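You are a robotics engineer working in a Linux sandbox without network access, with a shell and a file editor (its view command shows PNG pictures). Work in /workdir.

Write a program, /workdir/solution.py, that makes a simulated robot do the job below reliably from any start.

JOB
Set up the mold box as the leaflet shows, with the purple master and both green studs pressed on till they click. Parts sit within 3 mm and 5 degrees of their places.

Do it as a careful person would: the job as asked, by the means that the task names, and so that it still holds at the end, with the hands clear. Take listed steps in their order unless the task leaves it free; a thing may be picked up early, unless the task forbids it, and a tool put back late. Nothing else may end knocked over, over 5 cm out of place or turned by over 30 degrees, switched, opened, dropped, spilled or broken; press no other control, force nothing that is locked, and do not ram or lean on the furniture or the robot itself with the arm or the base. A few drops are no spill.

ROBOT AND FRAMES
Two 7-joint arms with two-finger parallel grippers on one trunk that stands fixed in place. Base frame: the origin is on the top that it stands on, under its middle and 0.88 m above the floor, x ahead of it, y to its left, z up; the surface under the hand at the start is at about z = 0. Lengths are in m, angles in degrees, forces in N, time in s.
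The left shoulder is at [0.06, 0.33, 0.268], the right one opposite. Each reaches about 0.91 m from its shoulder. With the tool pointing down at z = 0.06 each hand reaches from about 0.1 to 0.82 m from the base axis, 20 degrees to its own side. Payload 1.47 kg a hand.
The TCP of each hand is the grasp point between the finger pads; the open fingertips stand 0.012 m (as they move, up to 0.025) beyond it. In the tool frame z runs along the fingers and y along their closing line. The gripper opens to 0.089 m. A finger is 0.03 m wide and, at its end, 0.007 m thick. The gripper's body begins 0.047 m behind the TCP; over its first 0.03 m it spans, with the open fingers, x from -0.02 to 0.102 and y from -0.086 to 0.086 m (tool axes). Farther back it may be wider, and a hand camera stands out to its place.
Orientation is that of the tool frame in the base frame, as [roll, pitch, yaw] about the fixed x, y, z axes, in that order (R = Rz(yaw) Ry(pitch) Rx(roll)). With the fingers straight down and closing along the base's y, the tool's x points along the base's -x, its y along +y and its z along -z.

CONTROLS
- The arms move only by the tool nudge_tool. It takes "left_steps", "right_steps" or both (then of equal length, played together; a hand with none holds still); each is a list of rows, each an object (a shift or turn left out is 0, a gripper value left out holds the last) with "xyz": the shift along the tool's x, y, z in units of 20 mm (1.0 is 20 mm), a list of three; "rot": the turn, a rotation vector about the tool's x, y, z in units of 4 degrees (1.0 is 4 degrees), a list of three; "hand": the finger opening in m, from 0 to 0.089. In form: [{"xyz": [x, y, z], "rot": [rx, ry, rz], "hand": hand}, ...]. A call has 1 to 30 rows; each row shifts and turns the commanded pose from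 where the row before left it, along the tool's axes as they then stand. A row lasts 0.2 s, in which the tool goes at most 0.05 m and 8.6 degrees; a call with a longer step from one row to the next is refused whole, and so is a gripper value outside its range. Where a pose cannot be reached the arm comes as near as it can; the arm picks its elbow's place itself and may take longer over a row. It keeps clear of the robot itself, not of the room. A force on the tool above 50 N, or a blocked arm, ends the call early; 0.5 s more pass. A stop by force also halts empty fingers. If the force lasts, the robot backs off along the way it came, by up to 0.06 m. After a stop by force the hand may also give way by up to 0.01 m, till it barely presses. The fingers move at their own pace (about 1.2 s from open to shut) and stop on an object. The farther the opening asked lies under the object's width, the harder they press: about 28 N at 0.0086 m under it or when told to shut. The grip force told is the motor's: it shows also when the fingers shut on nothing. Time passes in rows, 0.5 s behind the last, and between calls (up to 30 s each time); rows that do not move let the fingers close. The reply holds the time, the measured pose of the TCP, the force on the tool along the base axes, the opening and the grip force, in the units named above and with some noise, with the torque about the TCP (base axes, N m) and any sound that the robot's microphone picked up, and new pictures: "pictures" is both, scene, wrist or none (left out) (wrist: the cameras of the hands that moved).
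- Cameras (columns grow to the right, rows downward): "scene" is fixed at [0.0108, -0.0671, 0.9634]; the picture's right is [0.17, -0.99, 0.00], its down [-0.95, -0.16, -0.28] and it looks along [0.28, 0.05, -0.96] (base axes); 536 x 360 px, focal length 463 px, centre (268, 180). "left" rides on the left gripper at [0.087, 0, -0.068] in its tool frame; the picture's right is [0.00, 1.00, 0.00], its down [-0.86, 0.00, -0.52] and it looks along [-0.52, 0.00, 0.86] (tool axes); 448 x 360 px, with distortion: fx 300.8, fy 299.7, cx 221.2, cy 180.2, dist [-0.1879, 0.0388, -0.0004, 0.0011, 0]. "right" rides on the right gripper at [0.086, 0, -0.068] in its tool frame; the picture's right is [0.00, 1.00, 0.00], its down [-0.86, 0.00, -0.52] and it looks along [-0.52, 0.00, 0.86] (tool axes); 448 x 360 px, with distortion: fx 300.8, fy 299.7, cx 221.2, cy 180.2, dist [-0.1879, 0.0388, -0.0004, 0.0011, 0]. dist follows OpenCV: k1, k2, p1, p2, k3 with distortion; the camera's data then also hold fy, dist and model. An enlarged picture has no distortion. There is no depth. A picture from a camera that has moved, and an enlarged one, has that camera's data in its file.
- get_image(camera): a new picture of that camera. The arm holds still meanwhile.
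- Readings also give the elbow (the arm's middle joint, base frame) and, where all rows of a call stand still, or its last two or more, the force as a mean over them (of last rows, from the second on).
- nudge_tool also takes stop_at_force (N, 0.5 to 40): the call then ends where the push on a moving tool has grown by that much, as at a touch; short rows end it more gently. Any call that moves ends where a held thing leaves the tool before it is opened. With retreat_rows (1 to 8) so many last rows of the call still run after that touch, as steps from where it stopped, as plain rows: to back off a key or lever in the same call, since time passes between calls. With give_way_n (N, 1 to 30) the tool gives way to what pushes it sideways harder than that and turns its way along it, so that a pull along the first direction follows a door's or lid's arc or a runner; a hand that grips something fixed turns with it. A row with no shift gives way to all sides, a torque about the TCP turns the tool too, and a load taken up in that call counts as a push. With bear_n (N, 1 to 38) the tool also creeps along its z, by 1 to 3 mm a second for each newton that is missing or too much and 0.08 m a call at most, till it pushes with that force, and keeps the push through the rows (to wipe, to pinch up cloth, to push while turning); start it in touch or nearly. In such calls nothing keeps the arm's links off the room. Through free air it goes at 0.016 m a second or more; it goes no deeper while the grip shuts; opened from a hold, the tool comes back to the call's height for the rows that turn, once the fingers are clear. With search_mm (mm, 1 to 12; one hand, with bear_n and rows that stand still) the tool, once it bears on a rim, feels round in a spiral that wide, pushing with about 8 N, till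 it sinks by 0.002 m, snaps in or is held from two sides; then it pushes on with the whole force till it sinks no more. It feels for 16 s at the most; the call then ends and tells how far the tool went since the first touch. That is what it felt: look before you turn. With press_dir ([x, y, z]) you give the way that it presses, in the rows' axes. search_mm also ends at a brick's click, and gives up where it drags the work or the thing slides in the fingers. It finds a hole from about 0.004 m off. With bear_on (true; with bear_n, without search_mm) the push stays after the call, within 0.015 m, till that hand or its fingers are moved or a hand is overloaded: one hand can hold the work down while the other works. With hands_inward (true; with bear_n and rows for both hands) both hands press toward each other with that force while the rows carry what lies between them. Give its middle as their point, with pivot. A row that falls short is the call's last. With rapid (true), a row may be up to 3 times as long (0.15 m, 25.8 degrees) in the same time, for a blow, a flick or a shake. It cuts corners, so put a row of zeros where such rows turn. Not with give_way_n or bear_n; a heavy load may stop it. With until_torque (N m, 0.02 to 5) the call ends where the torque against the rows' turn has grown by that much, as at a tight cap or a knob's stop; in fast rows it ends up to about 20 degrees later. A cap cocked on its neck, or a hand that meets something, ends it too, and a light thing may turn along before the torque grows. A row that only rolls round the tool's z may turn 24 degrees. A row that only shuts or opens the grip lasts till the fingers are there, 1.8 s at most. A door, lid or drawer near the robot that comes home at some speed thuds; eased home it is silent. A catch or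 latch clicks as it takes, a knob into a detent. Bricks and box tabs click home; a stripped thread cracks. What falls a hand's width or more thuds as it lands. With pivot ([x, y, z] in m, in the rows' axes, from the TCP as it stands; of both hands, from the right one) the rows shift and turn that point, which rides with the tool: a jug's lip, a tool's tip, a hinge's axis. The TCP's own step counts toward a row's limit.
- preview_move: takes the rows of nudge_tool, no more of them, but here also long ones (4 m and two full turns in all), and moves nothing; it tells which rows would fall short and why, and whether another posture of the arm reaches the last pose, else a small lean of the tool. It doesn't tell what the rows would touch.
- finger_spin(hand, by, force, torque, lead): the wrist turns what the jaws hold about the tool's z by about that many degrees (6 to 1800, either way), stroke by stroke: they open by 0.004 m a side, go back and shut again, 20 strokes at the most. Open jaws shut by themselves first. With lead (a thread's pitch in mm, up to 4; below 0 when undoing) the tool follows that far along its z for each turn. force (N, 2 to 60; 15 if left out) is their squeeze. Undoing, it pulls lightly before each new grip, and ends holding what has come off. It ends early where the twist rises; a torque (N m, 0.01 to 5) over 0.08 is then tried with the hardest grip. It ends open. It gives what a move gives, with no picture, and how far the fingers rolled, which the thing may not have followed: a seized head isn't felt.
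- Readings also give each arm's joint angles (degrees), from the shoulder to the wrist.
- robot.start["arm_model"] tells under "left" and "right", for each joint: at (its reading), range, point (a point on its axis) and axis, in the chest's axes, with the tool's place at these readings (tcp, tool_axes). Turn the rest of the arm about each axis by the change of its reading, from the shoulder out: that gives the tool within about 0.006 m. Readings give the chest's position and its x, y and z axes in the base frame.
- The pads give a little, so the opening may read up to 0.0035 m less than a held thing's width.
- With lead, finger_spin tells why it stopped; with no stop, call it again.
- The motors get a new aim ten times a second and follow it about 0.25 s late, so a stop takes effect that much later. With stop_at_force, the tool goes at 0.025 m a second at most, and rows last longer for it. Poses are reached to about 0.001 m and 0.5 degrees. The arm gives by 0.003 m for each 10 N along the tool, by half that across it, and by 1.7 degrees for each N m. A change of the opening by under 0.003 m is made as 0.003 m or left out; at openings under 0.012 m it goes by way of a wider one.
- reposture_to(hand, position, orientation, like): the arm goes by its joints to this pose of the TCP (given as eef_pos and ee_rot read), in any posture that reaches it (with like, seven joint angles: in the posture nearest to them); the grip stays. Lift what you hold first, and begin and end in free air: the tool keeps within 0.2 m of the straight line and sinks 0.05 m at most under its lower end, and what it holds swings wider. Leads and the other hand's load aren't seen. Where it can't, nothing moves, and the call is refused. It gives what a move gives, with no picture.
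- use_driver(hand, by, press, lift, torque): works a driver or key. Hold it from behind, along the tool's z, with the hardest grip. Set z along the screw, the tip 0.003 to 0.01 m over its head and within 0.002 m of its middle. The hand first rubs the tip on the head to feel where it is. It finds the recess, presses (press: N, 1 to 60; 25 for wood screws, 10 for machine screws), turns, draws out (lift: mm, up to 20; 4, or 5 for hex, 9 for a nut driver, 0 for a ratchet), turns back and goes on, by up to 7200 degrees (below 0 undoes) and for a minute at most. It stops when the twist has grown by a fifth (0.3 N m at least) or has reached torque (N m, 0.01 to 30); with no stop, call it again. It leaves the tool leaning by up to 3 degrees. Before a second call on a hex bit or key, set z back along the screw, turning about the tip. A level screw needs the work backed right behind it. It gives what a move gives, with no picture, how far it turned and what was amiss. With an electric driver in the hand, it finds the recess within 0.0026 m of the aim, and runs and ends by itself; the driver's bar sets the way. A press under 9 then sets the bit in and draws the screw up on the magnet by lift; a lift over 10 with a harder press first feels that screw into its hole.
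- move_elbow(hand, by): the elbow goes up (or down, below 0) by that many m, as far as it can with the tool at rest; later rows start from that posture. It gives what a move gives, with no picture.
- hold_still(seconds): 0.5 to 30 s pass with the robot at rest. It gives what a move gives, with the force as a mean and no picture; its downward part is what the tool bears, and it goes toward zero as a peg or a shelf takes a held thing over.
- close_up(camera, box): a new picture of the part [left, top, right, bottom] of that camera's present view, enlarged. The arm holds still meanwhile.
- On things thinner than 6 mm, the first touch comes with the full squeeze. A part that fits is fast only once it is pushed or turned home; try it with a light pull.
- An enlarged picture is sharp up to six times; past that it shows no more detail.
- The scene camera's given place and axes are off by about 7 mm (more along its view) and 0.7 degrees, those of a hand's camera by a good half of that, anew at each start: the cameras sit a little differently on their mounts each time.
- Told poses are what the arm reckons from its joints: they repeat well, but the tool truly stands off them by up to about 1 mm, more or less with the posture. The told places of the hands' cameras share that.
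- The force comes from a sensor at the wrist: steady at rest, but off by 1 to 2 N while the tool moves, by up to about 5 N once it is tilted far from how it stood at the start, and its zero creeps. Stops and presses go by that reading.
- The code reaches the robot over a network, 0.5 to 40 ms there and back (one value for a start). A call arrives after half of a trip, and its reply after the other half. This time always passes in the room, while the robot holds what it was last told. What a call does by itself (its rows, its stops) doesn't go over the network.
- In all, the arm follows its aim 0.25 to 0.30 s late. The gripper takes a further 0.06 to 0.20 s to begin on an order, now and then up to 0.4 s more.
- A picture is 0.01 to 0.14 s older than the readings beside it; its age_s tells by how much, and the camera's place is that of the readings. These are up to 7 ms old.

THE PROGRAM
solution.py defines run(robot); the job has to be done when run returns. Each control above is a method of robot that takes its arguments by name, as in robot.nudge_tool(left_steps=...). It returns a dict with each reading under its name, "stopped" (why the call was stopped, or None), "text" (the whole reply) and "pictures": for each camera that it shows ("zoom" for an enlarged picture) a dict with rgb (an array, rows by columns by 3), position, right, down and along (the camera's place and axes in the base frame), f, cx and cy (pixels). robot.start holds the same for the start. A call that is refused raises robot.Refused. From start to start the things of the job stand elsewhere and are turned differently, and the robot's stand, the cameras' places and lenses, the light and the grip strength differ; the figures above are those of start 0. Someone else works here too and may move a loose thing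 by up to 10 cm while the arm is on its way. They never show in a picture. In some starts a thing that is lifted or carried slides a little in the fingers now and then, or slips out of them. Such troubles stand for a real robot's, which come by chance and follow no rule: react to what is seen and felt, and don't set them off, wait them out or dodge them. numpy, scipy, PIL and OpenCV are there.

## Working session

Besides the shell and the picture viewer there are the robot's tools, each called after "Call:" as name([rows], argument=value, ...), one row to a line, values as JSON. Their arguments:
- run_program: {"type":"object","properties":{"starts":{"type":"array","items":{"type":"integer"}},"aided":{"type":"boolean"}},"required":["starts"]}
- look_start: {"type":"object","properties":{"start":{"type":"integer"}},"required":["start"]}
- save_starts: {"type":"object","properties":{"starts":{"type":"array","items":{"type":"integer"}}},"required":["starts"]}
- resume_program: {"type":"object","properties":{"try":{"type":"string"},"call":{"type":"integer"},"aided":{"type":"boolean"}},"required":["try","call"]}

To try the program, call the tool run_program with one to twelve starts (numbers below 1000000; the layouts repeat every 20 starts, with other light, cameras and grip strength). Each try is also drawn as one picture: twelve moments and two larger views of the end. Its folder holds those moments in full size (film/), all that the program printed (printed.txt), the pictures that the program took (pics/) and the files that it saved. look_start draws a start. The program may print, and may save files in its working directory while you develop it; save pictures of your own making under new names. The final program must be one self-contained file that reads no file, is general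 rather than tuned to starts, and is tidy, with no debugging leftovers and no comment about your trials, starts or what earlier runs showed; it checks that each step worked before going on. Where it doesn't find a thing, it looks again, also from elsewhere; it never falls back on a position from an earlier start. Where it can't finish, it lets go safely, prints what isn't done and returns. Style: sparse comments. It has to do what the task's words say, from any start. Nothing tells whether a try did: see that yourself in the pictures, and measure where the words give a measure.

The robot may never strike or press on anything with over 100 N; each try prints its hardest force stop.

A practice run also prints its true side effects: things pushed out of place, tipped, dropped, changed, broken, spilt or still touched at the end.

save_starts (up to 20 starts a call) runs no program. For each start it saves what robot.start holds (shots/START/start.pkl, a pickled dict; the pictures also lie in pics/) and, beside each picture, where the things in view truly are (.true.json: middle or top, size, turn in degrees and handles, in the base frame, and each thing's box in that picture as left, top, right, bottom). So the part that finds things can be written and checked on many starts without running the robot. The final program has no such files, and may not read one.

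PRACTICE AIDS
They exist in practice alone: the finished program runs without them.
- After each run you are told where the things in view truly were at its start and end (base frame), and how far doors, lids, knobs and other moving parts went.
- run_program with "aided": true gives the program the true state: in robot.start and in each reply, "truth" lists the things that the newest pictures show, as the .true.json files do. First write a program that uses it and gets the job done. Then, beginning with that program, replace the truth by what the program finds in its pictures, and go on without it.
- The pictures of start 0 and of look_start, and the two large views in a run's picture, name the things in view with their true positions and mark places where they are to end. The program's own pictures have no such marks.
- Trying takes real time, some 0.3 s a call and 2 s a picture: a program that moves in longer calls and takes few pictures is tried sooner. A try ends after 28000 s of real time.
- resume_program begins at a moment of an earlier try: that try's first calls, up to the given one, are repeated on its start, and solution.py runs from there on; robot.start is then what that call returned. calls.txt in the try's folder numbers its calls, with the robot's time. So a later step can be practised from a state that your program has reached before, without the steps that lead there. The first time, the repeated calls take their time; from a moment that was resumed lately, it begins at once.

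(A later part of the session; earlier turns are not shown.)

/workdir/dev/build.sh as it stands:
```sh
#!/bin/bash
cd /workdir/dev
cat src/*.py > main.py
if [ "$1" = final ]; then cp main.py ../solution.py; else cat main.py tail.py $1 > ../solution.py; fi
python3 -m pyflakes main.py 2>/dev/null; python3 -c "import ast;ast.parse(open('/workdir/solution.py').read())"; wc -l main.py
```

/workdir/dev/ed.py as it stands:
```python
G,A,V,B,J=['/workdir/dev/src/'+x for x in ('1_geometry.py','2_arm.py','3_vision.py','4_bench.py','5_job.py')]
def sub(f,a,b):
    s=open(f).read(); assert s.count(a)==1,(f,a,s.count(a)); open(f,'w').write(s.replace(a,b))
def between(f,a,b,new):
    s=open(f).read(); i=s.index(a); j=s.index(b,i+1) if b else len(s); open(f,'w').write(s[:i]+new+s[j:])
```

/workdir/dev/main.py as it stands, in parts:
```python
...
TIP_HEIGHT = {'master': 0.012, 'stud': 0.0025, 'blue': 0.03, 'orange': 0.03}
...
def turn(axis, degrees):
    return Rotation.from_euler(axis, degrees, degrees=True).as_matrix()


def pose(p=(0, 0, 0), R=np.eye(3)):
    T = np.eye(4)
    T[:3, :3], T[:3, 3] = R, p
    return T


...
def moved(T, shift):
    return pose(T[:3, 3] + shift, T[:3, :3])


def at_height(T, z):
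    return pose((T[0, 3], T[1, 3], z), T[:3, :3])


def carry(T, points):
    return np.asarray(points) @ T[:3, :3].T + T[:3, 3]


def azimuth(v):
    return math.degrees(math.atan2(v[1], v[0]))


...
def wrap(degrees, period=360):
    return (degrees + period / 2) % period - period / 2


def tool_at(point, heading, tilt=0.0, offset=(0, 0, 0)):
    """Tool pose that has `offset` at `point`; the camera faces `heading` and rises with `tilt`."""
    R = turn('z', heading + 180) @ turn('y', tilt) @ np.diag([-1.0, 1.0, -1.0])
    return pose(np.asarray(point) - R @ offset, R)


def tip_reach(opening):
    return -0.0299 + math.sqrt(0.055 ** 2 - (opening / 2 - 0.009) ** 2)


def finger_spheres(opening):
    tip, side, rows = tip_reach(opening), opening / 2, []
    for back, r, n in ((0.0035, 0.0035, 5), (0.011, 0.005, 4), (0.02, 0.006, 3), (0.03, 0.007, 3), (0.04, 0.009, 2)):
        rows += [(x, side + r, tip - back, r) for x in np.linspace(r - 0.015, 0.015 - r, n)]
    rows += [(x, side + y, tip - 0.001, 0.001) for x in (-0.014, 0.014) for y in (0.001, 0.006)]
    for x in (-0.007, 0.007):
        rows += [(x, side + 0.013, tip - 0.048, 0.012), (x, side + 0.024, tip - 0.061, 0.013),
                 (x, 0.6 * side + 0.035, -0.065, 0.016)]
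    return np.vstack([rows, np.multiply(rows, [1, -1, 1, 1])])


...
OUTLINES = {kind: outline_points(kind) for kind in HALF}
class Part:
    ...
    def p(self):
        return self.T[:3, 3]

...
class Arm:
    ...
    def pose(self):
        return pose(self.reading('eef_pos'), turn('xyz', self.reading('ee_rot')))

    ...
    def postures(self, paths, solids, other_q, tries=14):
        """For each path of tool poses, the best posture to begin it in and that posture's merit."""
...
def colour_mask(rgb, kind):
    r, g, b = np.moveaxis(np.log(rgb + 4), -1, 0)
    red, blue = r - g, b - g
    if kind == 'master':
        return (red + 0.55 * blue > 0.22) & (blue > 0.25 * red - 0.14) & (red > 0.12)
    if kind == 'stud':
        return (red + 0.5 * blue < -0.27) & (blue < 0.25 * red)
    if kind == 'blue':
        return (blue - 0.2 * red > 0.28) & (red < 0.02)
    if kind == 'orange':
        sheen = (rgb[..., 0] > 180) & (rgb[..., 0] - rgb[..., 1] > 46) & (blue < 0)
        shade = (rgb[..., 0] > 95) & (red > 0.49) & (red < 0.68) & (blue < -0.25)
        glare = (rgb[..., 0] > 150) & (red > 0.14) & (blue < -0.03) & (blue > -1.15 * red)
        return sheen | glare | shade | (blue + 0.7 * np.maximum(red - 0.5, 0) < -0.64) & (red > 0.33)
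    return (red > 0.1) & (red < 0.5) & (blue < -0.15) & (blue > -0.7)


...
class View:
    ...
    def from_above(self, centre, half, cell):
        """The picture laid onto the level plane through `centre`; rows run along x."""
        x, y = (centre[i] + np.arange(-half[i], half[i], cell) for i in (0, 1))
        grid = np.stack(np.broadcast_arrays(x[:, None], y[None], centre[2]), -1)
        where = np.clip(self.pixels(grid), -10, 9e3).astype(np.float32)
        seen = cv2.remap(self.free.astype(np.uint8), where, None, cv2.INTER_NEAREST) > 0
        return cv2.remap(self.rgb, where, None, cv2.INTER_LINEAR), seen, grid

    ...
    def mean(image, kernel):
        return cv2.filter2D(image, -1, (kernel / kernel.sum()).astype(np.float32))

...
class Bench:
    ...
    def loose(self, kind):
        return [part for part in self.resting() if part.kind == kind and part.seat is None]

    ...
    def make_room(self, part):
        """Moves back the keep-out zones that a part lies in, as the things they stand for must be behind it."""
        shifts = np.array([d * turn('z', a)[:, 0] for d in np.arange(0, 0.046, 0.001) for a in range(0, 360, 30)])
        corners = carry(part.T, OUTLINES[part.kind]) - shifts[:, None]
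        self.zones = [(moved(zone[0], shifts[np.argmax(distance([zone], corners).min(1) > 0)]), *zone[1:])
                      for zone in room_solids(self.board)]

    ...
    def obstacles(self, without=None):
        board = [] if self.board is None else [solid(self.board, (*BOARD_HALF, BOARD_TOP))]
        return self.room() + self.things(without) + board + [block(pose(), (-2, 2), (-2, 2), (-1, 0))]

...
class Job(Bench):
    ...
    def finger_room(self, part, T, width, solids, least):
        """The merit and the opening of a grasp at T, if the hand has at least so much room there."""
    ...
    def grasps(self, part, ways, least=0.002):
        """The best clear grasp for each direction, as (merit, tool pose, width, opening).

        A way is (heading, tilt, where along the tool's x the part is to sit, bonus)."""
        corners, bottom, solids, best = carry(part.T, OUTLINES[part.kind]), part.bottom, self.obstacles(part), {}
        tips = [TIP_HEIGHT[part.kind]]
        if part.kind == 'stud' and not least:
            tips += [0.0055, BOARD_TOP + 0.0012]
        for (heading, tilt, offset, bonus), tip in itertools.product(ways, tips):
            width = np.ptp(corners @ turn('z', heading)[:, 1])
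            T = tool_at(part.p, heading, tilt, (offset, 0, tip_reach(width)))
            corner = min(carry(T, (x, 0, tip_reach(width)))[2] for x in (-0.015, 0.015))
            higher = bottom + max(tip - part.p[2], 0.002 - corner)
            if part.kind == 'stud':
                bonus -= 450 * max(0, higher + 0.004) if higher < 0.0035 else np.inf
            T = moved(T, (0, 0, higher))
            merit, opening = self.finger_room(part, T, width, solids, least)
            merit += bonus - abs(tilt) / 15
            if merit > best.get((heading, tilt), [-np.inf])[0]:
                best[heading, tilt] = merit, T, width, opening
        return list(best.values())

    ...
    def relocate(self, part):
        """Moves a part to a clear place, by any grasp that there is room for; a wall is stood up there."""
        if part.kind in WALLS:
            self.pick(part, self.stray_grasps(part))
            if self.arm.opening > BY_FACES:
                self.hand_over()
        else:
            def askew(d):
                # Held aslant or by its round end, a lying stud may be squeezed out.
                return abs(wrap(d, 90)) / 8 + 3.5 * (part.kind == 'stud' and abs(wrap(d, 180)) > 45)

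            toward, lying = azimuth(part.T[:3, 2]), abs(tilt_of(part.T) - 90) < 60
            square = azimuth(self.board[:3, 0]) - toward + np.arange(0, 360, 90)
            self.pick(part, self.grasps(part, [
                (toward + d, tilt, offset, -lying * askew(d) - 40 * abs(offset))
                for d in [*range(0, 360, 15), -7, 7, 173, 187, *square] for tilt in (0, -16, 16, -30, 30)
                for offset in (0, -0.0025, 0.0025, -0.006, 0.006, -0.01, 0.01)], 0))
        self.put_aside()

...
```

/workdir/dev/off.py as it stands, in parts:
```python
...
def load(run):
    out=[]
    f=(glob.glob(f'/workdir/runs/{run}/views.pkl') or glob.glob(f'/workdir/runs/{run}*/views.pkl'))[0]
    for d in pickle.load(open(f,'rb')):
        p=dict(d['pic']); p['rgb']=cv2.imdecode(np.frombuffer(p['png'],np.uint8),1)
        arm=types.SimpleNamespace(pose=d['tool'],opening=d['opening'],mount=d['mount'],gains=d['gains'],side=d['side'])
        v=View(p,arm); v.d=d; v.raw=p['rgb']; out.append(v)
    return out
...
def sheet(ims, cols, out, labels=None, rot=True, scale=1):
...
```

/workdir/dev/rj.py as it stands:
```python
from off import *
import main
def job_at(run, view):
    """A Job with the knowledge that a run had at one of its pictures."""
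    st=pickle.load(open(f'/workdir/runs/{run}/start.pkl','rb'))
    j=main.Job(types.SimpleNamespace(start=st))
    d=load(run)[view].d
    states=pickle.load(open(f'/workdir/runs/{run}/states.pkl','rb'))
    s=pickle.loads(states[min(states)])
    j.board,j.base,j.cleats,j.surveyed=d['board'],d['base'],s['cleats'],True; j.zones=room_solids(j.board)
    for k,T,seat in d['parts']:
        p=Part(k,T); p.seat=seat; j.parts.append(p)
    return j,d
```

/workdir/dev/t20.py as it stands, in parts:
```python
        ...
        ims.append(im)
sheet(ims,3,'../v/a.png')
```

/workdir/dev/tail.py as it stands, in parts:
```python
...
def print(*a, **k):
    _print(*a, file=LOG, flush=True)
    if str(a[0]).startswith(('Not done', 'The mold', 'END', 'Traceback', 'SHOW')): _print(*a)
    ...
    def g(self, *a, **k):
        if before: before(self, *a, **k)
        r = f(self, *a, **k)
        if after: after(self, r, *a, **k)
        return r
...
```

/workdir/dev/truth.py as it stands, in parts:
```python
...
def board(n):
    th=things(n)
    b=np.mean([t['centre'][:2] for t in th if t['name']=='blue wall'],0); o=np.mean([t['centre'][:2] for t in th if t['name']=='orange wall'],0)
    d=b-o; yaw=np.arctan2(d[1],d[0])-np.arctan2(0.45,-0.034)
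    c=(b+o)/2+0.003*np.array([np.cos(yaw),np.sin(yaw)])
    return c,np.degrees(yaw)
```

View /workdir/v/a.png

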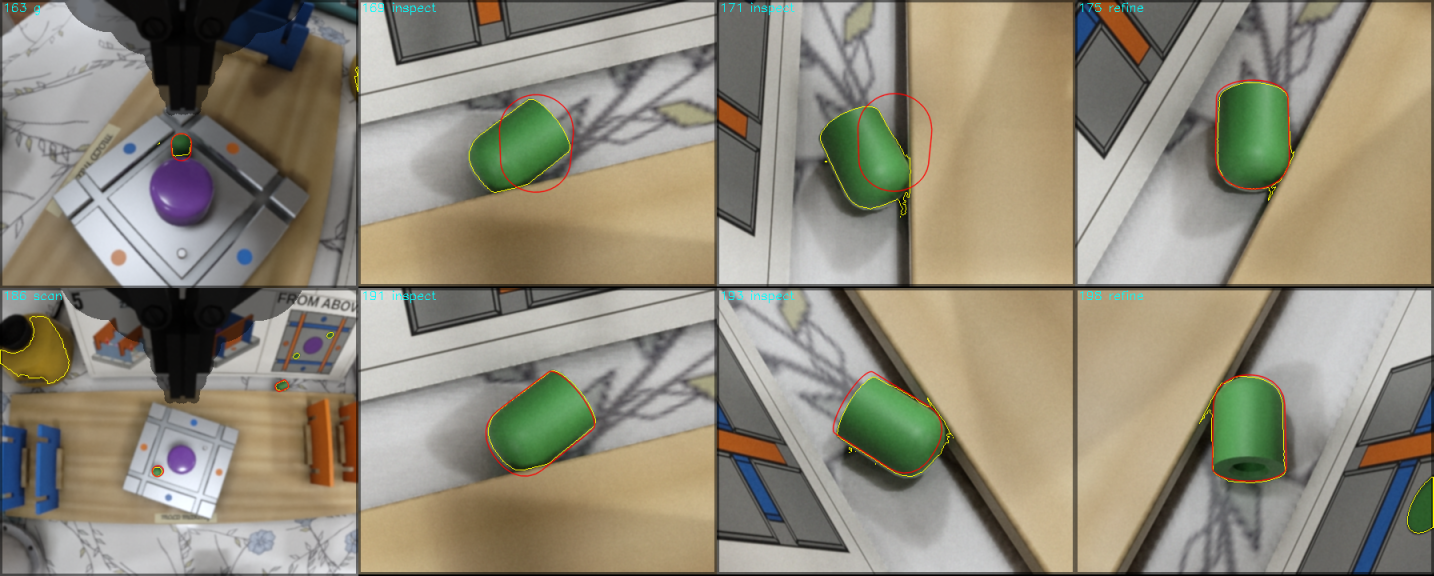

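```bash
cd /workdir/dev; cat > t23.py <<'E'
import glob,re,ast,numpy as np
n=0
for f in sorted(glob.glob('/workdir/runs/0[23]*/moves.txt')):
    for l in open(f):
        if ' reposture_to ' not in l: continue
        a=[np.array(ast.literal_eval(x)) for x in re.findall(r'\[.*?\]',l)[:5]]
        n+=1
        if np.abs(a[2]-a[4]).max()>18: print(f.split('/')[3],*l.split()[:3:2],a[0].round(2),'like',a[4].astype(int),'got',a[2].round().astype(int), 'STOP' if 'stopped' in l else '')
print(n)
E
python3 t23.py; echo; grep -h REFUSED ../runs/03*/log.txt | sed -E 's/.*REFUSED reposture_to was refused: //' | sed -E "s/.*'hand': '([a-z]+)'.*'like': (\[[^]]*\]).*from (\[[^]]*\]).*/\1 \2 \3/" | python3 -c "
import sys,re,ast,numpy as np
for l in sys.stdin:
    a=re.findall(r'\[.*?\]',l)
    if len(a)==2: print(l.split()[0],*[np.round(ast.literal_eval(x)).astype(int) for x in a])
"
```

```text
022_start18 37 right [ 0.26 -0.39  0.46] like [120  14 -95 140 -65 148 114] got [ 74   0 -46 138 -64 159 122] 
022_start18 60 right [0.14 0.29 0.48] like [  2  71 107 108 -48  22   1] got [ -2  59 104 111 -19  15 -18] 
022_start18 65 right [ 0.17 -0.12  0.4 ] like [  -3   58   73  112   38  146 -112] got [  16   36   47  107   31  161 -144] 
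022_start18 102 right [ 0.13 -0.08  0.38] like [ 16  54  75  96  21 149 169] got [ 27  38  56  94  17 155 146] 
023_start25 162 right [0.31 0.25 0.12] like [ 65  36   1  84  -1  60 156] got [ 64  36   4  83  -2  61 134] STOP
029_start44 249 right [ 0.3  -0.04  0.12] like [ 48  -3   9 140   1  44 147] got [ 38  -8  12 144   3  43  74] STOP
030_start43 37 right [0.2  0.07 0.13] like [ 75  -1  -2 136  -4  45 -60] got [ 44  -2  28 136  -2  45 -61] 
031_start106 150 left [0.37 0.11 0.13] like [ 33  -2  11 137  -1  45 -63] got [ 27  -8  10 144   0  45 -96] STOP
032_start106 293 right [ 0.29 -0.09  0.17] like [ 59  -7   4 137   1  50 -29] got [ 46 -23   2 149  -1  54 -87] STOP

left [-35 -83  41 177  41  86  72] [-36 -51  26 144  14  99   6]
left [ -33  -82   39  177   39   84 -166] [-31 -64  30 161  25  90 -77]
left [ 20 -44  85 173 -52  39 146] [ -1 -31  46 159 -29  62 132]
left [-35 -82  41 177  40  85  12] [-41 -61  44 167  33  79  -6]
right [ 49 -43  18 134  -9  76  65] [ 37 -59  16 137  -5  73 109]
left [ 13 -52  89 173 -50  30 143] [  1 -46  61 169 -11  41 138]
right [ 49 -43  18 134  -9  76  65] [ 37 -59  16 137  -5  73 109]
right [-28 -60  29 134  49 103 -92] [ -4 -60  24 135  21  97  -8]
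right [  -7  -27   39  112   24  102 -150] [ -2 -42  30 123  21  99 -77]
right [ 11 -21  36 108   5 103  38] [ -2 -42  30 123  21  99 -77]
right [ 15 -38  30 126   9  78  40] [ -2 -42  30 123  21  99 -77]
right [ -5 -43  33 125  35  87 -68] [ -2 -42  30 123  21  99 -77]
right [ -3 -35  37 115  14 100  25] [ -2 -42  30 123  21  99 -77]
left [ 13 -46  86 172 -58  35 149] [ 20 -41  52 169 -43  40  49]
left [  58   30   24   97  -14   57 -138] [  44   12   18   88  -10   72 -141]
right [  45   44   42   83  -16   74 -122] [ 32  39  38  88  -5  88 -22]
left [ 13 -48  87 172 -56  33 147] [ 16 -42  57 170 -38  38  45]
left [  7 -36  26 159  16  75 -58] [ 16 -42  57 170 -38  38  45]Traceback (most recent call last):
  File "/workdir/dev/t23.py", line 8, in <module>
    if np.abs(a[2]-a[4]).max()>18: print(f.split('/')[3],*l.split()[:3:2],a[0].round(2),'like',a[4].astype(int),'got',a[2].round().astype(int), 'STOP' if 'stopped' in l else '')
                   ~^^^
IndexError: list index out of range
```

```bash
cd /workdir/dev; cat > t24.py <<'E'
import glob,re,ast,numpy as np
# every closing on a stud lying on the table
for f in sorted(glob.glob('/workdir/runs/0[23]*/log.txt')):
    L=open(f).read().split('\n')
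    for i,l in enumerate(L):
        m=re.match(r'  inspect \S+ \w+ stud \[(.*?)\] tilt (\d+) az (\S+)',l)
        if m and float(m.group(1).split()[2])<0.0125:
            nxt=[x for x in L[i+1:i+7] if x.startswith(('  picked','Setback'))][:2]
            print(f.split('/')[3],np.array(m.group(1).split(),float).round(3),m.group(3),'|',' | '.join(re.sub(r' q \[.*','',x)[:75] for x in nxt))
E
python3 t24.py | grep -v 036_start119 | tail -50;  awk '$1>=244' ../runs/036_start116/moves.txt | cut -c1-210
```

```text
020_start18 [0.165 0.242 0.009] -29 |   picked #143 right head 76 w 0.014 in_hand [ 0.0005 -0.      0.021 ]
020_start19 [ 0.344 -0.113  0.007] 117 | Setback: the fingers met something at the stud
020_start19 [ 0.344 -0.113  0.007] 116 | Setback: the fingers missed the stud | Setback: the fingers missed the stud
020_start19 [ 0.349 -0.11   0.007] 116 | Setback: the fingers missed the stud | Setback: the fingers missed the stud
020_start19 [ 0.349 -0.11   0.007] 115 | Setback: the fingers missed the stud |   picked #307 right head -180 w 0.0168 in_hand [-0.01   -0.      0.0283]
020_start19 [ 0.356 -0.107  0.007] 106 |   picked #307 right head -180 w 0.0168 in_hand [-0.01   -0.      0.0283]
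020_start7 [0.163 0.196 0.007] -21 |   picked #152 right head -20 w 0.0137 in_hand [ 0.0052 -0.      0.0209]
023_start28 [0.153 0.1   0.007] -33 |   picked #187 left head -33 w 0.0136 in_hand [-0.0048 -0.      0.0213]
023_start36 [0.228 0.39  0.007] 78 |   picked #166 right head 93 w 0.014 in_hand [-0.0087  0.      0.021 ]
029_start49 [0.382 0.182 0.007] 89 | Setback: the stud slipped out of the fingers
029_start49 [0.388 0.147 0.007] 150 | Setback: the fingers missed the stud | Setback: out of reach
029_start49 [0.396 0.142 0.007] 169 | Setback: out of reach | Setback: out of reach
029_start49 [0.396 0.142 0.007] 168 | Setback: out of reach | Setback: out of reach
029_start49 [0.396 0.142 0.007] 168 | Setback: out of reach | Setback: out of reach
029_start49 [0.396 0.142 0.007] 169 | Setback: out of reach | Setback: out of reach
029_start49 [0.396 0.142 0.007] 168 | Setback: out of reach
030_start50 [0.137 0.148 0.007] 9 |   picked #229 right head 9 w 0.0139 in_hand [-0.0051 -0.      0.0217]
031_start106 [0.407 0.078 0.007] 57 | Setback: out of reach | Setback: out of reach
031_start106 [0.407 0.078 0.007] 57 | Setback: out of reach | Setback: out of reach
031_start106 [0.407 0.078 0.007] 57 | Setback: out of reach | Setback: out of reach
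031_start106 [0.407 0.078 0.007] 57 | Setback: out of reach | Setback: out of reach
031_start106 [0.407 0.078 0.007] 57 | Setback: out of reach | Setback: out of reach
031_start106 [0.407 0.079 0.007] 57 | Setback: out of reach | Setback: out of reach
031_start106 [0.407 0.078 0.007] 57 | Setback: out of reach
031_start107 [0.163 0.195 0.007] -21 |   picked #149 right head -21 w 0.0136 in_hand [ 0.0103 -0.      0.0211]
031_start108 [0.154 0.098 0.007] -33 |   picked #184 left head -33 w 0.0135 in_hand [0.0051 0.     0.0208]
032_start107 [0.163 0.195 0.007] -21 |   picked #168 right head -21 w 0.0136 in_hand [ 0.0097 -0.      0.0214]
032_start110 [0.136 0.15  0.007] 9 |   picked #146 right head 9 w 0.0139 in_hand [-0.0054  0.      0.021 ]
036_start116 [0.23  0.39  0.007] 76 | Setback: the stud slipped out of the fingers | Setback: the stud is not where it was
036_start118 [0.166 0.243 0.009] -30 |   picked #155 right head -14 w 0.0141 in_hand [0.0051 0.     0.0211]
244 reposture_to left [0.3556, 0.3541, 0.558] [123.3, -47.9, 36.2] [-51.1, -58.8, -0.8, 134.0, 65.8, 86.1, -35.3] [-0.1, -0.3, 0.3] 0.0224 [11.0, -70.0, -19.0, 139.0, 18.0, 49.0, -1.0] None
245 reposture_to left [0.358, 0.1984, 0.3873] [-179.4, -36.5, -81.3] [-17.9, -40.8, 10.1, 132.6, 43.1, 88.7, -92.8] [0.2, -0.1, 0.6] 0.0224 [-18.0, -41.0, 10.0, 133.0, 43.0, 89.0, -93.0] None
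246 reposture_to left [0.2386, 0.102, 0.2611] [-179.9, -23.8, 179.6] [16.0, -23.3, 20.1, 131.9, 20.5, 90.9, -150.7] [0.0, -0.2, 0.0] 0.0224 [15.0, -23.0, 21.0, 132.0, 21.0, 91.0, -151.0] None
248 reposture_to left [0.2679, 0.368, 0.1324] [-179.8, 35.0, -60.0] [3.0, -25.2, 12.2, 159.5, -21.0, 71.4, -35.7] [0.0, 0.1, -0.1] 0.0224 [3.0, -25.0, 12.0, 159.0, -21.0, 72.0, -36.0] None
250 reposture_to left [0.3096, 0.3698, 0.3241] [-157.3, 15.3, -8.9] [1.0, -35.0, 8.7, 133.5, -18.2, 95.4, -4.0] [-0.1, 0.2, -0.4] 0.0224 [1.0, -35.0, 9.0, 134.0, -18.0, 96.0, -4.0] None
251 reposture_to left [0.2237, 0.3737, 0.5008] [-163.9, -7.1, 31.6] [-0.5, -44.7, 5.3, 107.5, -15.6, 119.8, 28.2] [-0.1, 0.3, -0.1] 0.0224 [-1.0, -45.0, 6.0, 108.0, -16.0, 120.0, 28.0] None
252 reposture_to left [0.0829, 0.5028, 0.376] [-154.6, 7.6, 51.4] [-22.6, -58.3, -8.4, 135.7, -30.5, 117.4, 13.0] [0.1, 0.1, 0.0] 0.0224 [-22.0, -58.0, -9.0, 136.0, -31.0, 118.0, 14.0] None
253 reposture_to left [-0.0541, 0.4766, 0.2284] [-153.2, 26.4, 59.7] [-41.8, -72.3, -23.3, 163.6, -46.0, 116.2, -0.1] [0.0, 0.4, 0.2] 0.0224 [-43.0, -72.0, -23.0, 164.0, -46.0, 116.0, -1.0] None
254 reposture_to left [0.212, 0.4655, 0.1208] [-179.9, 19.8, 120.0] [-33.8, -46.2, -28.9, 170.5, -2.6, 60.1, 68.2] [0.1, 0.2, 0.0] 0.0224 [-33.0, -47.0, -31.0, 170.0, -4.0, 60.0, 69.0] None
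257 reposture_to left [0.0856, 0.5032, 0.1873] [-154.8, 15.1, 54.8] [-31.3, -54.1, -14.6, 164.2, -31.5, 92.0, 19.1] [0.5, 0.0, -0.2] 0.0224 [-31.0, -54.0, -15.0, 164.0, -32.0, 92.0, 20.0] None
258 reposture_to left [-0.0186, 0.5344, 0.3787] [-122.0, 47.8, 43.5] [-28.3, -61.7, -0.9, 157.7, -60.7, 123.8, -29.4] [0.1, 0.2, -0.3] 0.0224 [-28.0, -61.0, -1.0, 158.0, -61.0, 124.0, -29.0] None
259 reposture_to left [0.1716, 0.4172, 0.2433] [179.4, 24.5, -14.4] [-5.0, -53.1, -8.2, 153.7, -15.6, 102.1, -23.0] [-0.1, 0.2, -0.2] 0.0224 [-5.0, -54.0, -8.0, 154.0, -16.0, 102.0, -23.0] None
260 reposture_to left [0.2889, 0.1922, 0.2965] [140.2, -3.3, -16.1] [17.5, -45.4, -15.1, 149.5, 29.5, 80.3, -16.6] [0.1, 0.0, 0.4] 0.0224 [18.0, -46.0, -16.0, 150.0, 30.0, 80.0, -17.0] None
261 reposture_to left [0.2574, 0.3867, 0.1327] [-179.9, 35.0, -59.8] [18.6, -28.2, -6.8, 161.4, -29.0, 74.7, -31.6] [0.0, 0.1, -0.1] 0.0224 [20.0, -28.0, -8.0, 161.0, -30.0, 75.0, -31.0] None
264 reposture_to left [0.2382, 0.1016, 0.2617] [179.7, -23.9, 179.9] [33.6, -21.6, 5.2, 131.9, 16.1, 89.1, -145.1] [0.0, 0.0, 0.2] 0.0224 [33.0, -22.0, 6.0, 132.0, 17.0, 89.0, -145.0] None
266 reposture_to left [0.2697, 0.3653, 0.1326] [-179.9, 35.1, -59.9] [11.2, -23.9, 4.4, 158.5, -23.4, 72.8, -32.6] [0.1, 0.1, -0.3] 0.0224 [12.0, -24.0, 3.0, 159.0, -24.0, 73.0, -32.0] None
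268 reposture_to left [0.2379, 0.1021, 0.2619] [-179.9, -24.0, 180.0] [29.9, -22.0, 8.1, 132.1, 17.3, 89.4, -146.3] [0.1, 0.2, 0.1] 0.0224 [29.0, -22.0, 9.0, 132.0, 17.0, 89.0, -146.0] None
270 reposture_to left [0.2713, 0.3638, 0.1327] [180.0, 34.8, -59.8] [18.4, -23.6, -2.8, 158.0, -25.4, 73.9, -30.3] [-0.1, 0.1, -0.3] 0.0224 [19.0, -24.0, -3.0, 158.0, -26.0, 74.0, -30.0] None
272 reposture_to left [0.3935, 0.3388, 0.4067] [-174.1, 11.8, -97.6] [9.3, -31.8, -1.6, 118.9, -12.6, 87.0, -90.2] [0.3, -0.1, 0.2] 0.0224 [9.0, -32.0, -1.0, 119.0, -13.0, 87.0, -90.0] None
273 reposture_to left [0.2894, 0.3296, 0.6988] [-157.3, 33.9, -143.0] [1.0, -39.9, -0.1, 79.8, -0.7, 100.1, -149.5] [-0.1, -0.3, 0.2] 0.0224 [0.0, -40.0, 0.0, 80.0, 0.0, 100.0, -150.0] None
```

```bash
cd /workdir/dev; cat t19.py; cat off.py | head -40; cat x_res.py; python3 - <<'E'
from ed import *
sub(V,"return (red + 0.5 * blue < -0.27) & (blue < 0.25 * red)","return (red + 0.5 * blue < -0.27) & (blue < 0.25 * red) & (red < -0.08)")
sub(G,'''def finger_spheres(opening):''','''def pad_hold(corners, width):
    """How far within the pads' edges the worse contact lies, for a part's corners in the tool's frame."""
    contacts = np.array([corners[y > y.max() - 0.0002].mean(0) for y in (corners[:, 1], -corners[:, 1])])
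    return min(tip_reach(width) - contacts[:, 2].max(), 0.015 - np.abs(contacts[:, 0]).max())


def finger_spheres(opening):''')
between(J,"        tips = [TIP_HEIGHT[part.kind]]","            merit, opening = self.finger_room(part, T, width, solids, least)",'''        tips = [TIP_HEIGHT[part.kind]] + [0.0055] * (part.kind == 'stud' and not least)
        for (heading, tilt, offset, bonus), tip in itertools.product(ways, tips):
            width = np.ptp(corners @ turn('z', heading)[:, 1])
            T = tool_at(part.p, heading, tilt, (offset, 0, tip_reach(width)))
            corner = min(carry(T, (x, 0, tip_reach(width)))[2] for x in (-0.015, 0.015))
            T = moved(T, (0, 0, bottom + max(tip - part.p[2], 0.002 - corner)))
            if part.kind == 'stud':
                hold = pad_hold(carry(np.linalg.inv(T), corners), width)
                if hold < 0.0005:
                    continue
                bonus -= 600 * max(0, 0.004 - hold)
''')
sub(J,'''for tilt in (0, -16, 16, -30, 30)
                for offset in (0, -0.0025, 0.0025, -0.006, 0.006, -0.01, 0.01)], 0))''','''for tilt in (0, -16, 16, -30, 30, 42)
                for offset in 0.001 * np.array([0, -2.5, 2.5, -6, 6, -8, 8, -10, 10, -11.5, -13])], 0))''')
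E
./build.sh
```

```text
from rj import *
import time
def show(run,call):
    vs=load(run); j,d=job_at(run,max(i for i,v in enumerate(vs) if v.d['call']<=call))
    part=min(j.loose('stud'),key=lambda p:np.linalg.norm(p.p[:2]-d['tool'][:2,3])); toward=azimuth(part.T[:3,2]); t=time.time()
    def pick(part,grasps):
        print(run,'t %.1f'%(time.time()-t))
        for m,T,w,o in sorted(grasps,key=lambda g:-g[0])[:3]:
            print('   %.1f'%m,'d %.0f tilt %.0f'%(wrap(azimuth(T[:3,0])+180-toward),180-tilt_of(T)),'w %.4f o %.3f'%(w,o),T[:3,3]-part.p)
    j.pick=pick; j.put_aside=lambda:0; j.relocate(part)
for a in (('032_start112',146),('031_start104',208),('031_start105',145),('031_start106',148),('030_start44',75)): show(*a)
import sys, pickle, types, glob
sys.path.insert(0,'/workdir/dev')
from main import *
np.set_printoptions(precision=4, suppress=True, linewidth=200)
def load(run):
    out=[]
    f=(glob.glob(f'/workdir/runs/{run}/views.pkl') or glob.glob(f'/workdir/runs/{run}*/views.pkl'))[0]
    for d in pickle.load(open(f,'rb')):
        p=dict(d['pic']); p['rgb']=cv2.imdecode(np.frombuffer(p['png'],np.uint8),1)
        arm=types.SimpleNamespace(pose=d['tool'],opening=d['opening'],mount=d['mount'],gains=d['gains'],side=d['side'])
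        v=View(p,arm); v.d=d; v.raw=p['rgb']; out.append(v)
    return out
def draw(v, kinds=('master','stud','blue','orange'), fits=()):
    im=np.clip(v.rgb,0,255).astype(np.uint8).copy()
    im[~v.free]//=2
    for k in kinds:
        cs=cv2.findContours(colour_mask(v.rgb,k).astype(np.uint8),cv2.RETR_EXTERNAL,cv2.CHAIN_APPROX_NONE)[0]
        cv2.drawContours(im,cs,-1,(255,255,0),1)
    for k,T in fits:
        h=cv2.convexHull((v.pixels(carry(T,OUTLINES[k]))*16).astype(np.int32)); cv2.polylines(im,[h],True,(255,0,0),1,cv2.LINE_AA,4)
    return im
def sheet(ims, cols, out, labels=None, rot=True, scale=1):
    ims=[np.ascontiguousarray(i[::-1,::-1] if rot else i) for i in ims]
    H=max(i.shape[0] for i in ims); W=max(i.shape[1] for i in ims)
    S=np.zeros((H*((len(ims)+cols-1)//cols),W*cols,3),np.uint8)
    for n,i in enumerate(ims):
        if labels: cv2.putText(i,str(labels[n]),(3,14),cv2.FONT_HERSHEY_SIMPLEX,0.5,(0,255,255),1)
        S[n//cols*H:n//cols*H+i.shape[0],n%cols*W:n%cols*W+i.shape[1]]=i
    if scale!=1: S=cv2.resize(S,None,fx=scale,fy=scale,interpolation=cv2.INTER_AREA)
    cv2.imwrite(out,S[...,::-1])

def _drop(arm):
    kind = arm.held.kind
    print('SHOW drop', kind, (arm.pose @ arm.in_hand)[:3, 3].round(3), '#%d' % DEV['calls'])
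    arm.link.call('nudge_tool', **{arm.side + '_steps': [{'hand': min(0.089, arm.opening + 0.012)}, {}, {}]})
    arm.grip(0)
    part, arm.held = arm.held, None
    raise Slipped(arm, part)
_hob = Job.hover_over_base
def hob(self, *a, **k):
    path = _hob(self, *a, **k)
    arm = self.arm
    if arm.held and DROPS and DROPS[0][0] == arm.held.kind and DROPS[0][1] <= len(self.seated(arm.held.kind)):
        _, _, dx, dy, dz, yaw = DROPS.pop(0)
        T = moved(arm.aim, (dx / 1000, dy / 1000, dz / 1000)) @ level(0, 0, 0, yaw)
        arm.slide(T, 0.01)
        _drop(arm)
    return path
Job.hover_over_base = hob
def _run(robot):
    job = restore(robot, NAME, CALL)
    try:
        if not any(job.attempt(job.advance) for _ in range(40)):
            raise GiveUp('the parts do not stay in their places')
        print('The mold box is set up.')
    except GiveUp as reason:
        print(f"Not done, as {reason}.")
    finally:
        job.withdraw()
1714 main.py
```

```bash
cd /workdir/dev; cat > t19.py <<'E'
from rj import *
import time
def show(run,call,p=None,az=None):
    vs=load(run); j,d=job_at(run,max(i for i,v in enumerate(vs) if v.d['call']<=call))
    part=min(j.loose('stud'),key=lambda q:np.linalg.norm(q.p[:2]-(d['tool'][:2,3] if p is None else p[:2])))
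    if p is not None: part.T=pose(p,turn('yz',(90,az)))
    j.make_room(part); toward=azimuth(part.T[:3,2]); t=time.time()
    def pick(part,grasps):
        print(run,part.p-j.board[:3,3],'az %.0f'%toward,'n',len(grasps),'t %.1f'%(time.time()-t))
        for m,T,w,o in sorted(grasps,key=lambda g:-g[0])[:3]:
            fit=[round(a.postures([[at_height(T,0.125),T]],j.obstacles(),a.REST)[1][0],1) for a in j.arms]
            print('   %.1f'%m,'head %.0f d %.0f tilt %.0f'%(azimuth(T[:3,0]),wrap(azimuth(T[:3,0])-toward),math.degrees(math.asin(T[2,0]))),'w %.4f o %.3f'%(w,o),'hold %.1f'%(1000*pad_hold(carry(np.linalg.inv(T)@part.T,OUTLINES['stud']),w)),np.array(fit))
    j.pick=pick; j.put_aside=lambda:0; j.relocate(part)
if __name__=='__main__':
  for a in (('032_start112',146),('031_start104',208),('031_start105',145),('031_start106',148),('030_start44',75),('036_start119',175),('036_start116',201),
          ('031_start106',148,np.array([0.407,0.078,0.007]),57),('029_start49',120,np.array([0.396,0.142,0.007]),168),('029_start49',120,np.array([0.382,0.182,0.007]),89)): show(*a)
  for az in (0,45,90,135,180): show('036_start119',175,np.array([0.345,-0.113,0.007]),az)
E
python3 t19.py
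```

```text
032_start112 [ 0.0266 -0.2223  0.016 ] az -20 n 10 t 1.2
   -5.3 head 95 d 114 tilt 0 w 0.0205 o 0.039 hold 4.4 [1.1 1.2]
   -5.8 head 85 d 105 tilt 0 w 0.0199 o 0.026 hold 4.5 [1.3 1.2]
   -6.8 head 100 d 120 tilt 0 w 0.0208 o 0.027 hold 4.5 [1.2 1.3]
031_start104 [ 0.0929 -0.1381  0.016 ] az 36 n 114 t 0.9
   1.5 head -144 d -180 tilt 0 w 0.0140 o 0.032 hold 4.4 [1.5 1.4]
   0.7 head -151 d 173 tilt 0 w 0.0155 o 0.033 hold 4.4 [1.5 1.3]
   0.7 head -137 d -173 tilt 0 w 0.0155 o 0.033 hold 4.4 [1.5 1.3]
031_start105 [-0.0076  0.1662  0.016 ] az -42 n 39 t 1.1
   -3.1 head -72 d -30 tilt 0 w 0.0193 o 0.030 hold 4.5 [0.9 1.3]
   -3.1 head 108 d 150 tilt 0 w 0.0193 o 0.030 hold 4.5 [0.9 1.3]
   -3.7 head -42 d 0 tilt 0 w 0.0140 o 0.020 hold 1.5 [1.1 1.4]
031_start106 [0.086  0.1781 0.016 ] az 147 n 19 t 1.1
   -2.5 head 177 d 30 tilt 0 w 0.0193 o 0.037 hold 4.5 [1.3 1.3]
   -2.6 head 180 d 33 tilt 0 w 0.0196 o 0.038 hold 4.5 [1.3 1.2]
   -4.1 head -168 d 45 tilt 0 w 0.0206 o 0.039 hold 4.5 [1.3 1.2]
030_start44 [ 0.0232 -0.1632  0.016 ] az -147 n 53 t 1.1
   -2.8 head -147 d 0 tilt 42 w 0.0140 o 0.020 hold 3.4 [ 1.4 -inf]
   -2.9 head -147 d 0 tilt 30 w 0.0140 o 0.020 hold 2.0 [1.6 0.9]
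   -3.2 head -117 d 30 tilt 0 w 0.0193 o 0.030 hold 4.5 [1.6 1.2]
036_start119 [ 0.1064 -0.1543  0.007 ] az 116 n 0 t 1.2
036_start116 [-0.0075  0.3014  0.007 ] az 76 n 12 t 1.2
   -0.2 head -104 d 180 tilt 0 w 0.0140 o 0.020 hold 3.6 [-inf -inf]
   -3.0 head -90 d -166 tilt 0 w 0.0168 o 0.023 hold 1.9 [-inf -inf]
   -3.0 head 90 d 14 tilt 0 w 0.0168 o 0.023 hold 1.9 [-inf -inf]
031_start106 [0.1342 0.076  0.007 ] az 57 n 4 t 1.2
   -7.1 head 180 d 122 tilt 0 w 0.0208 o 0.032 hold 4.1 [1.4 1.3]
   -7.3 head -168 d 135 tilt 0 w 0.0206 o 0.027 hold 1.5 [1.5 1.4]
   -7.8 head 177 d 120 tilt 0 w 0.0208 o 0.027 hold 3.6 [1.4 1.3]
029_start49 [0.1202 0.1311 0.007 ] az 168 n 0 t 1.1
029_start49 [0.1062 0.1711 0.007 ] az 89 n 0 t 1.2
036_start119 [ 0.108 -0.154  0.007] az 0 n 0 t 1.2
036_start119 [ 0.108 -0.154  0.007] az 45 n 0 t 1.2
036_start119 [ 0.108 -0.154  0.007] az 90 n 0 t 1.2
036_start119 [ 0.108 -0.154  0.007] az 135 n 0 t 1.2
036_start119 [ 0.108 -0.154  0.007] az 180 n 0 t 1.2
```

```bash
cd /workdir/dev; grep -h -A12 '"mold box leaflet"' ../shots/19/pics/*scene.true.json | tr -d '\n ' | cut -c1-400; echo; grep -h -A12 '"mold making board"' ../shots/19/pics/*scene.true.json | tr -d '\n ' | cut -c1-400; echo; cat > t25.py <<'E'
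from rj import *
vs=load('036_start119'); ims=[]
for c in (169,171,175,194):
    v=[v for v in vs if v.d['call']==c][0]
    for z in (0,0.009):
        rgb,seen,grid=v.from_above(np.array([0.35,-0.113,z]),(0.025,0.02),0.0001)
        im=np.clip(rgb,0,255).astype(np.uint8).copy()
        for x in np.arange(0.33,0.375,0.005):
            r=int(round((x-0.325)/0.0001)); im[r,:30]=(255,0,0); cv2.putText(im,'%.3f'%x,(32,r+4),0,0.4,(255,0,0))
        ims.append(im)
sheet(ims,4,'../v/a.png',rot=False,scale=0.8)
E
python3 t25.py
```

```text
{"time_s":0.0,"things":[{"name":"groovedbase","centre":[0.229,0.046,0.022],"size":[0.132,0.132,0.026],"yaw":-109.0,"tilt":0,"foot_top_z":[0.009,0.035],"box":[216,151,297,229]},{"name":"bluewall","centre":[0.215,0.295,0.036],"size":[0.12,0.006,0.054],"yaw":0.0,"tilt":0,"foot_top_z":[0.009,0.063],"box":[134,137,161,194]},{"name":"orangewall","centre":[0.249,-0.155,0.036],"size":[0.12,0.006,0.054],"y

Traceback (most recent call last):
  File "/workdir/dev/t25.py", line 4, in <module>
    v=[v for v in vs if v.d['call']==c][0]
      ~~~~~~~~~~~~~~~~~~~~~~~~~~~~~~~~~^^^
IndexError: list index out of range
```

View /workdir/v/a.png

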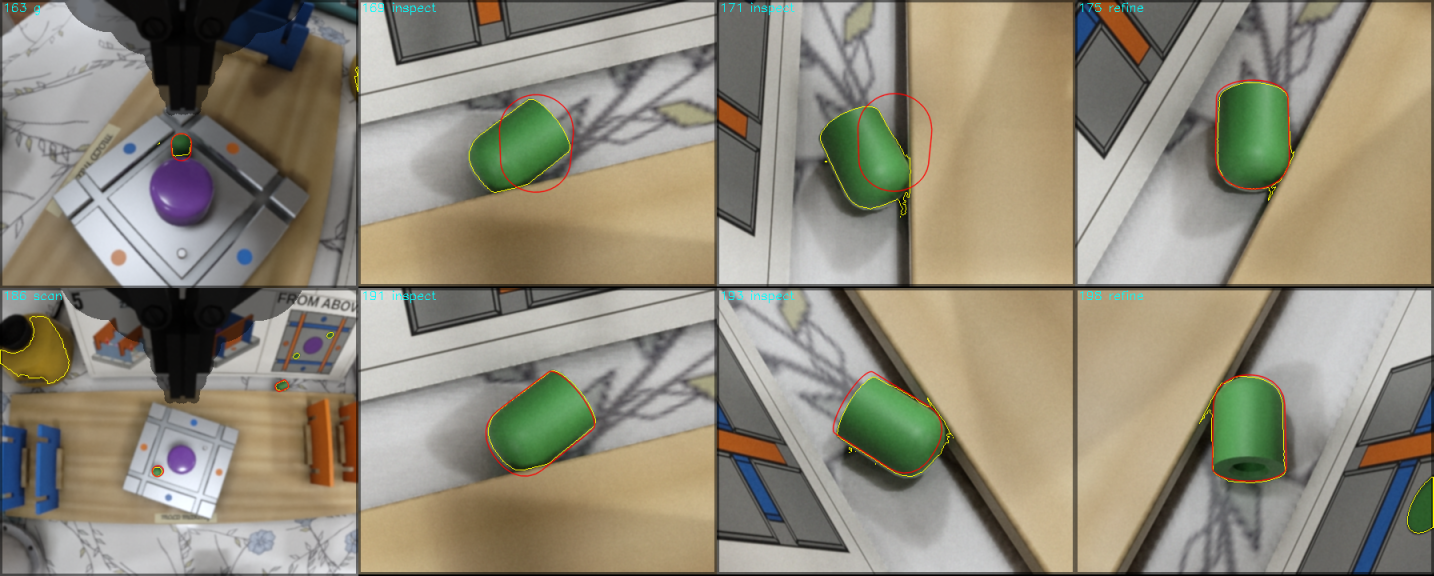

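```bash
cd /workdir/dev; python3 - <<'E'
import json,glob
for n in range(20):
    f=glob.glob('/workdir/shots/%d/pics/*scene*.true.json'%n)
    if not f: continue
    t={x['name']:x for x in json.load(open(f[0]))['things']}
    b=t.get('mold making board'); l=t.get('mold box leaflet')
    print(n,b and (b['centre'],b['size'],b['yaw']),l and (l['centre'],l['size'],l['yaw']))
E
sed -i 's/for c in (169,171,175,194):/for c in (169,171,175,193):/; s/if v.d\[.call.\]==c\]\[0\]/if v.d["call"]>=c-1][0]/' t25.py; python3 t25.py
```

```text
0 None ([0.495, -0.06, 0.133], [0.42, 0.193, 0.265], -90.0)
1 None ([0.491, 0.039, 0.133], [0.42, 0.193, 0.265], -91.0)
2 None ([0.508, -0.079, 0.133], [0.42, 0.193, 0.265], -90.0)
3 None ([0.489, -0.014, 0.133], [0.42, 0.193, 0.265], -88.0)
4 ([0.235, -0.01, 0.01], [0.58, 0.2, 0.02], -90.0) ([0.486, -0.079, 0.133], [0.42, 0.193, 0.265], -90.0)
5 ([0.276, 0.111, 0.01], [0.58, 0.2, 0.02], -90.0) ([0.512, 0.037, 0.133], [0.42, 0.193, 0.265], -89.0)
6 ([0.271, 0.002, 0.01], [0.58, 0.2, 0.02], -91.0) ([0.509, -0.081, 0.133], [0.42, 0.193, 0.265], -91.0)
7 ([0.285, -0.01, 0.01], [0.58, 0.2, 0.02], -90.0) ([0.517, -0.073, 0.133], [0.42, 0.193, 0.265], -88.0)
8 ([0.281, 0.041, 0.01], [0.58, 0.2, 0.02], -90.0) ([0.507, -0.023, 0.133], [0.42, 0.193, 0.265], -90.0)
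9 None ([0.517, -0.06, 0.133], [0.42, 0.193, 0.265], -92.0)
10 None ([0.516, -0.067, 0.133], [0.42, 0.193, 0.265], -91.0)
11 ([0.27, 0.096, 0.01], [0.58, 0.2, 0.02], -92.0) ([0.498, 0.026, 0.133], [0.42, 0.193, 0.265], -89.0)
12 ([0.254, -0.045, 0.01], [0.58, 0.2, 0.02], -85.0) ([0.504, -0.115, 0.133], [0.42, 0.193, 0.265], -92.0)
13 None None
14 None ([0.528, 0.03, 0.133], [0.42, 0.193, 0.265], -87.0)
15 ([0.275, 0.05, 0.01], [0.58, 0.2, 0.02], -91.0) ([0.52, -0.013, 0.133], [0.42, 0.193, 0.265], -88.0)
16 None ([0.46, 0.041, 0.133], [0.42, 0.193, 0.265], -90.0)
17 None ([0.525, 0.045, 0.133], [0.42, 0.193, 0.265], -89.0)
18 ([0.285, -0.01, 0.01], [0.58, 0.2, 0.02], -90.0) ([0.505, -0.07, 0.133], [0.42, 0.193, 0.265], -90.0)
19 None ([0.455, -0.02, 0.133], [0.42, 0.193, 0.265], -90.0)
```

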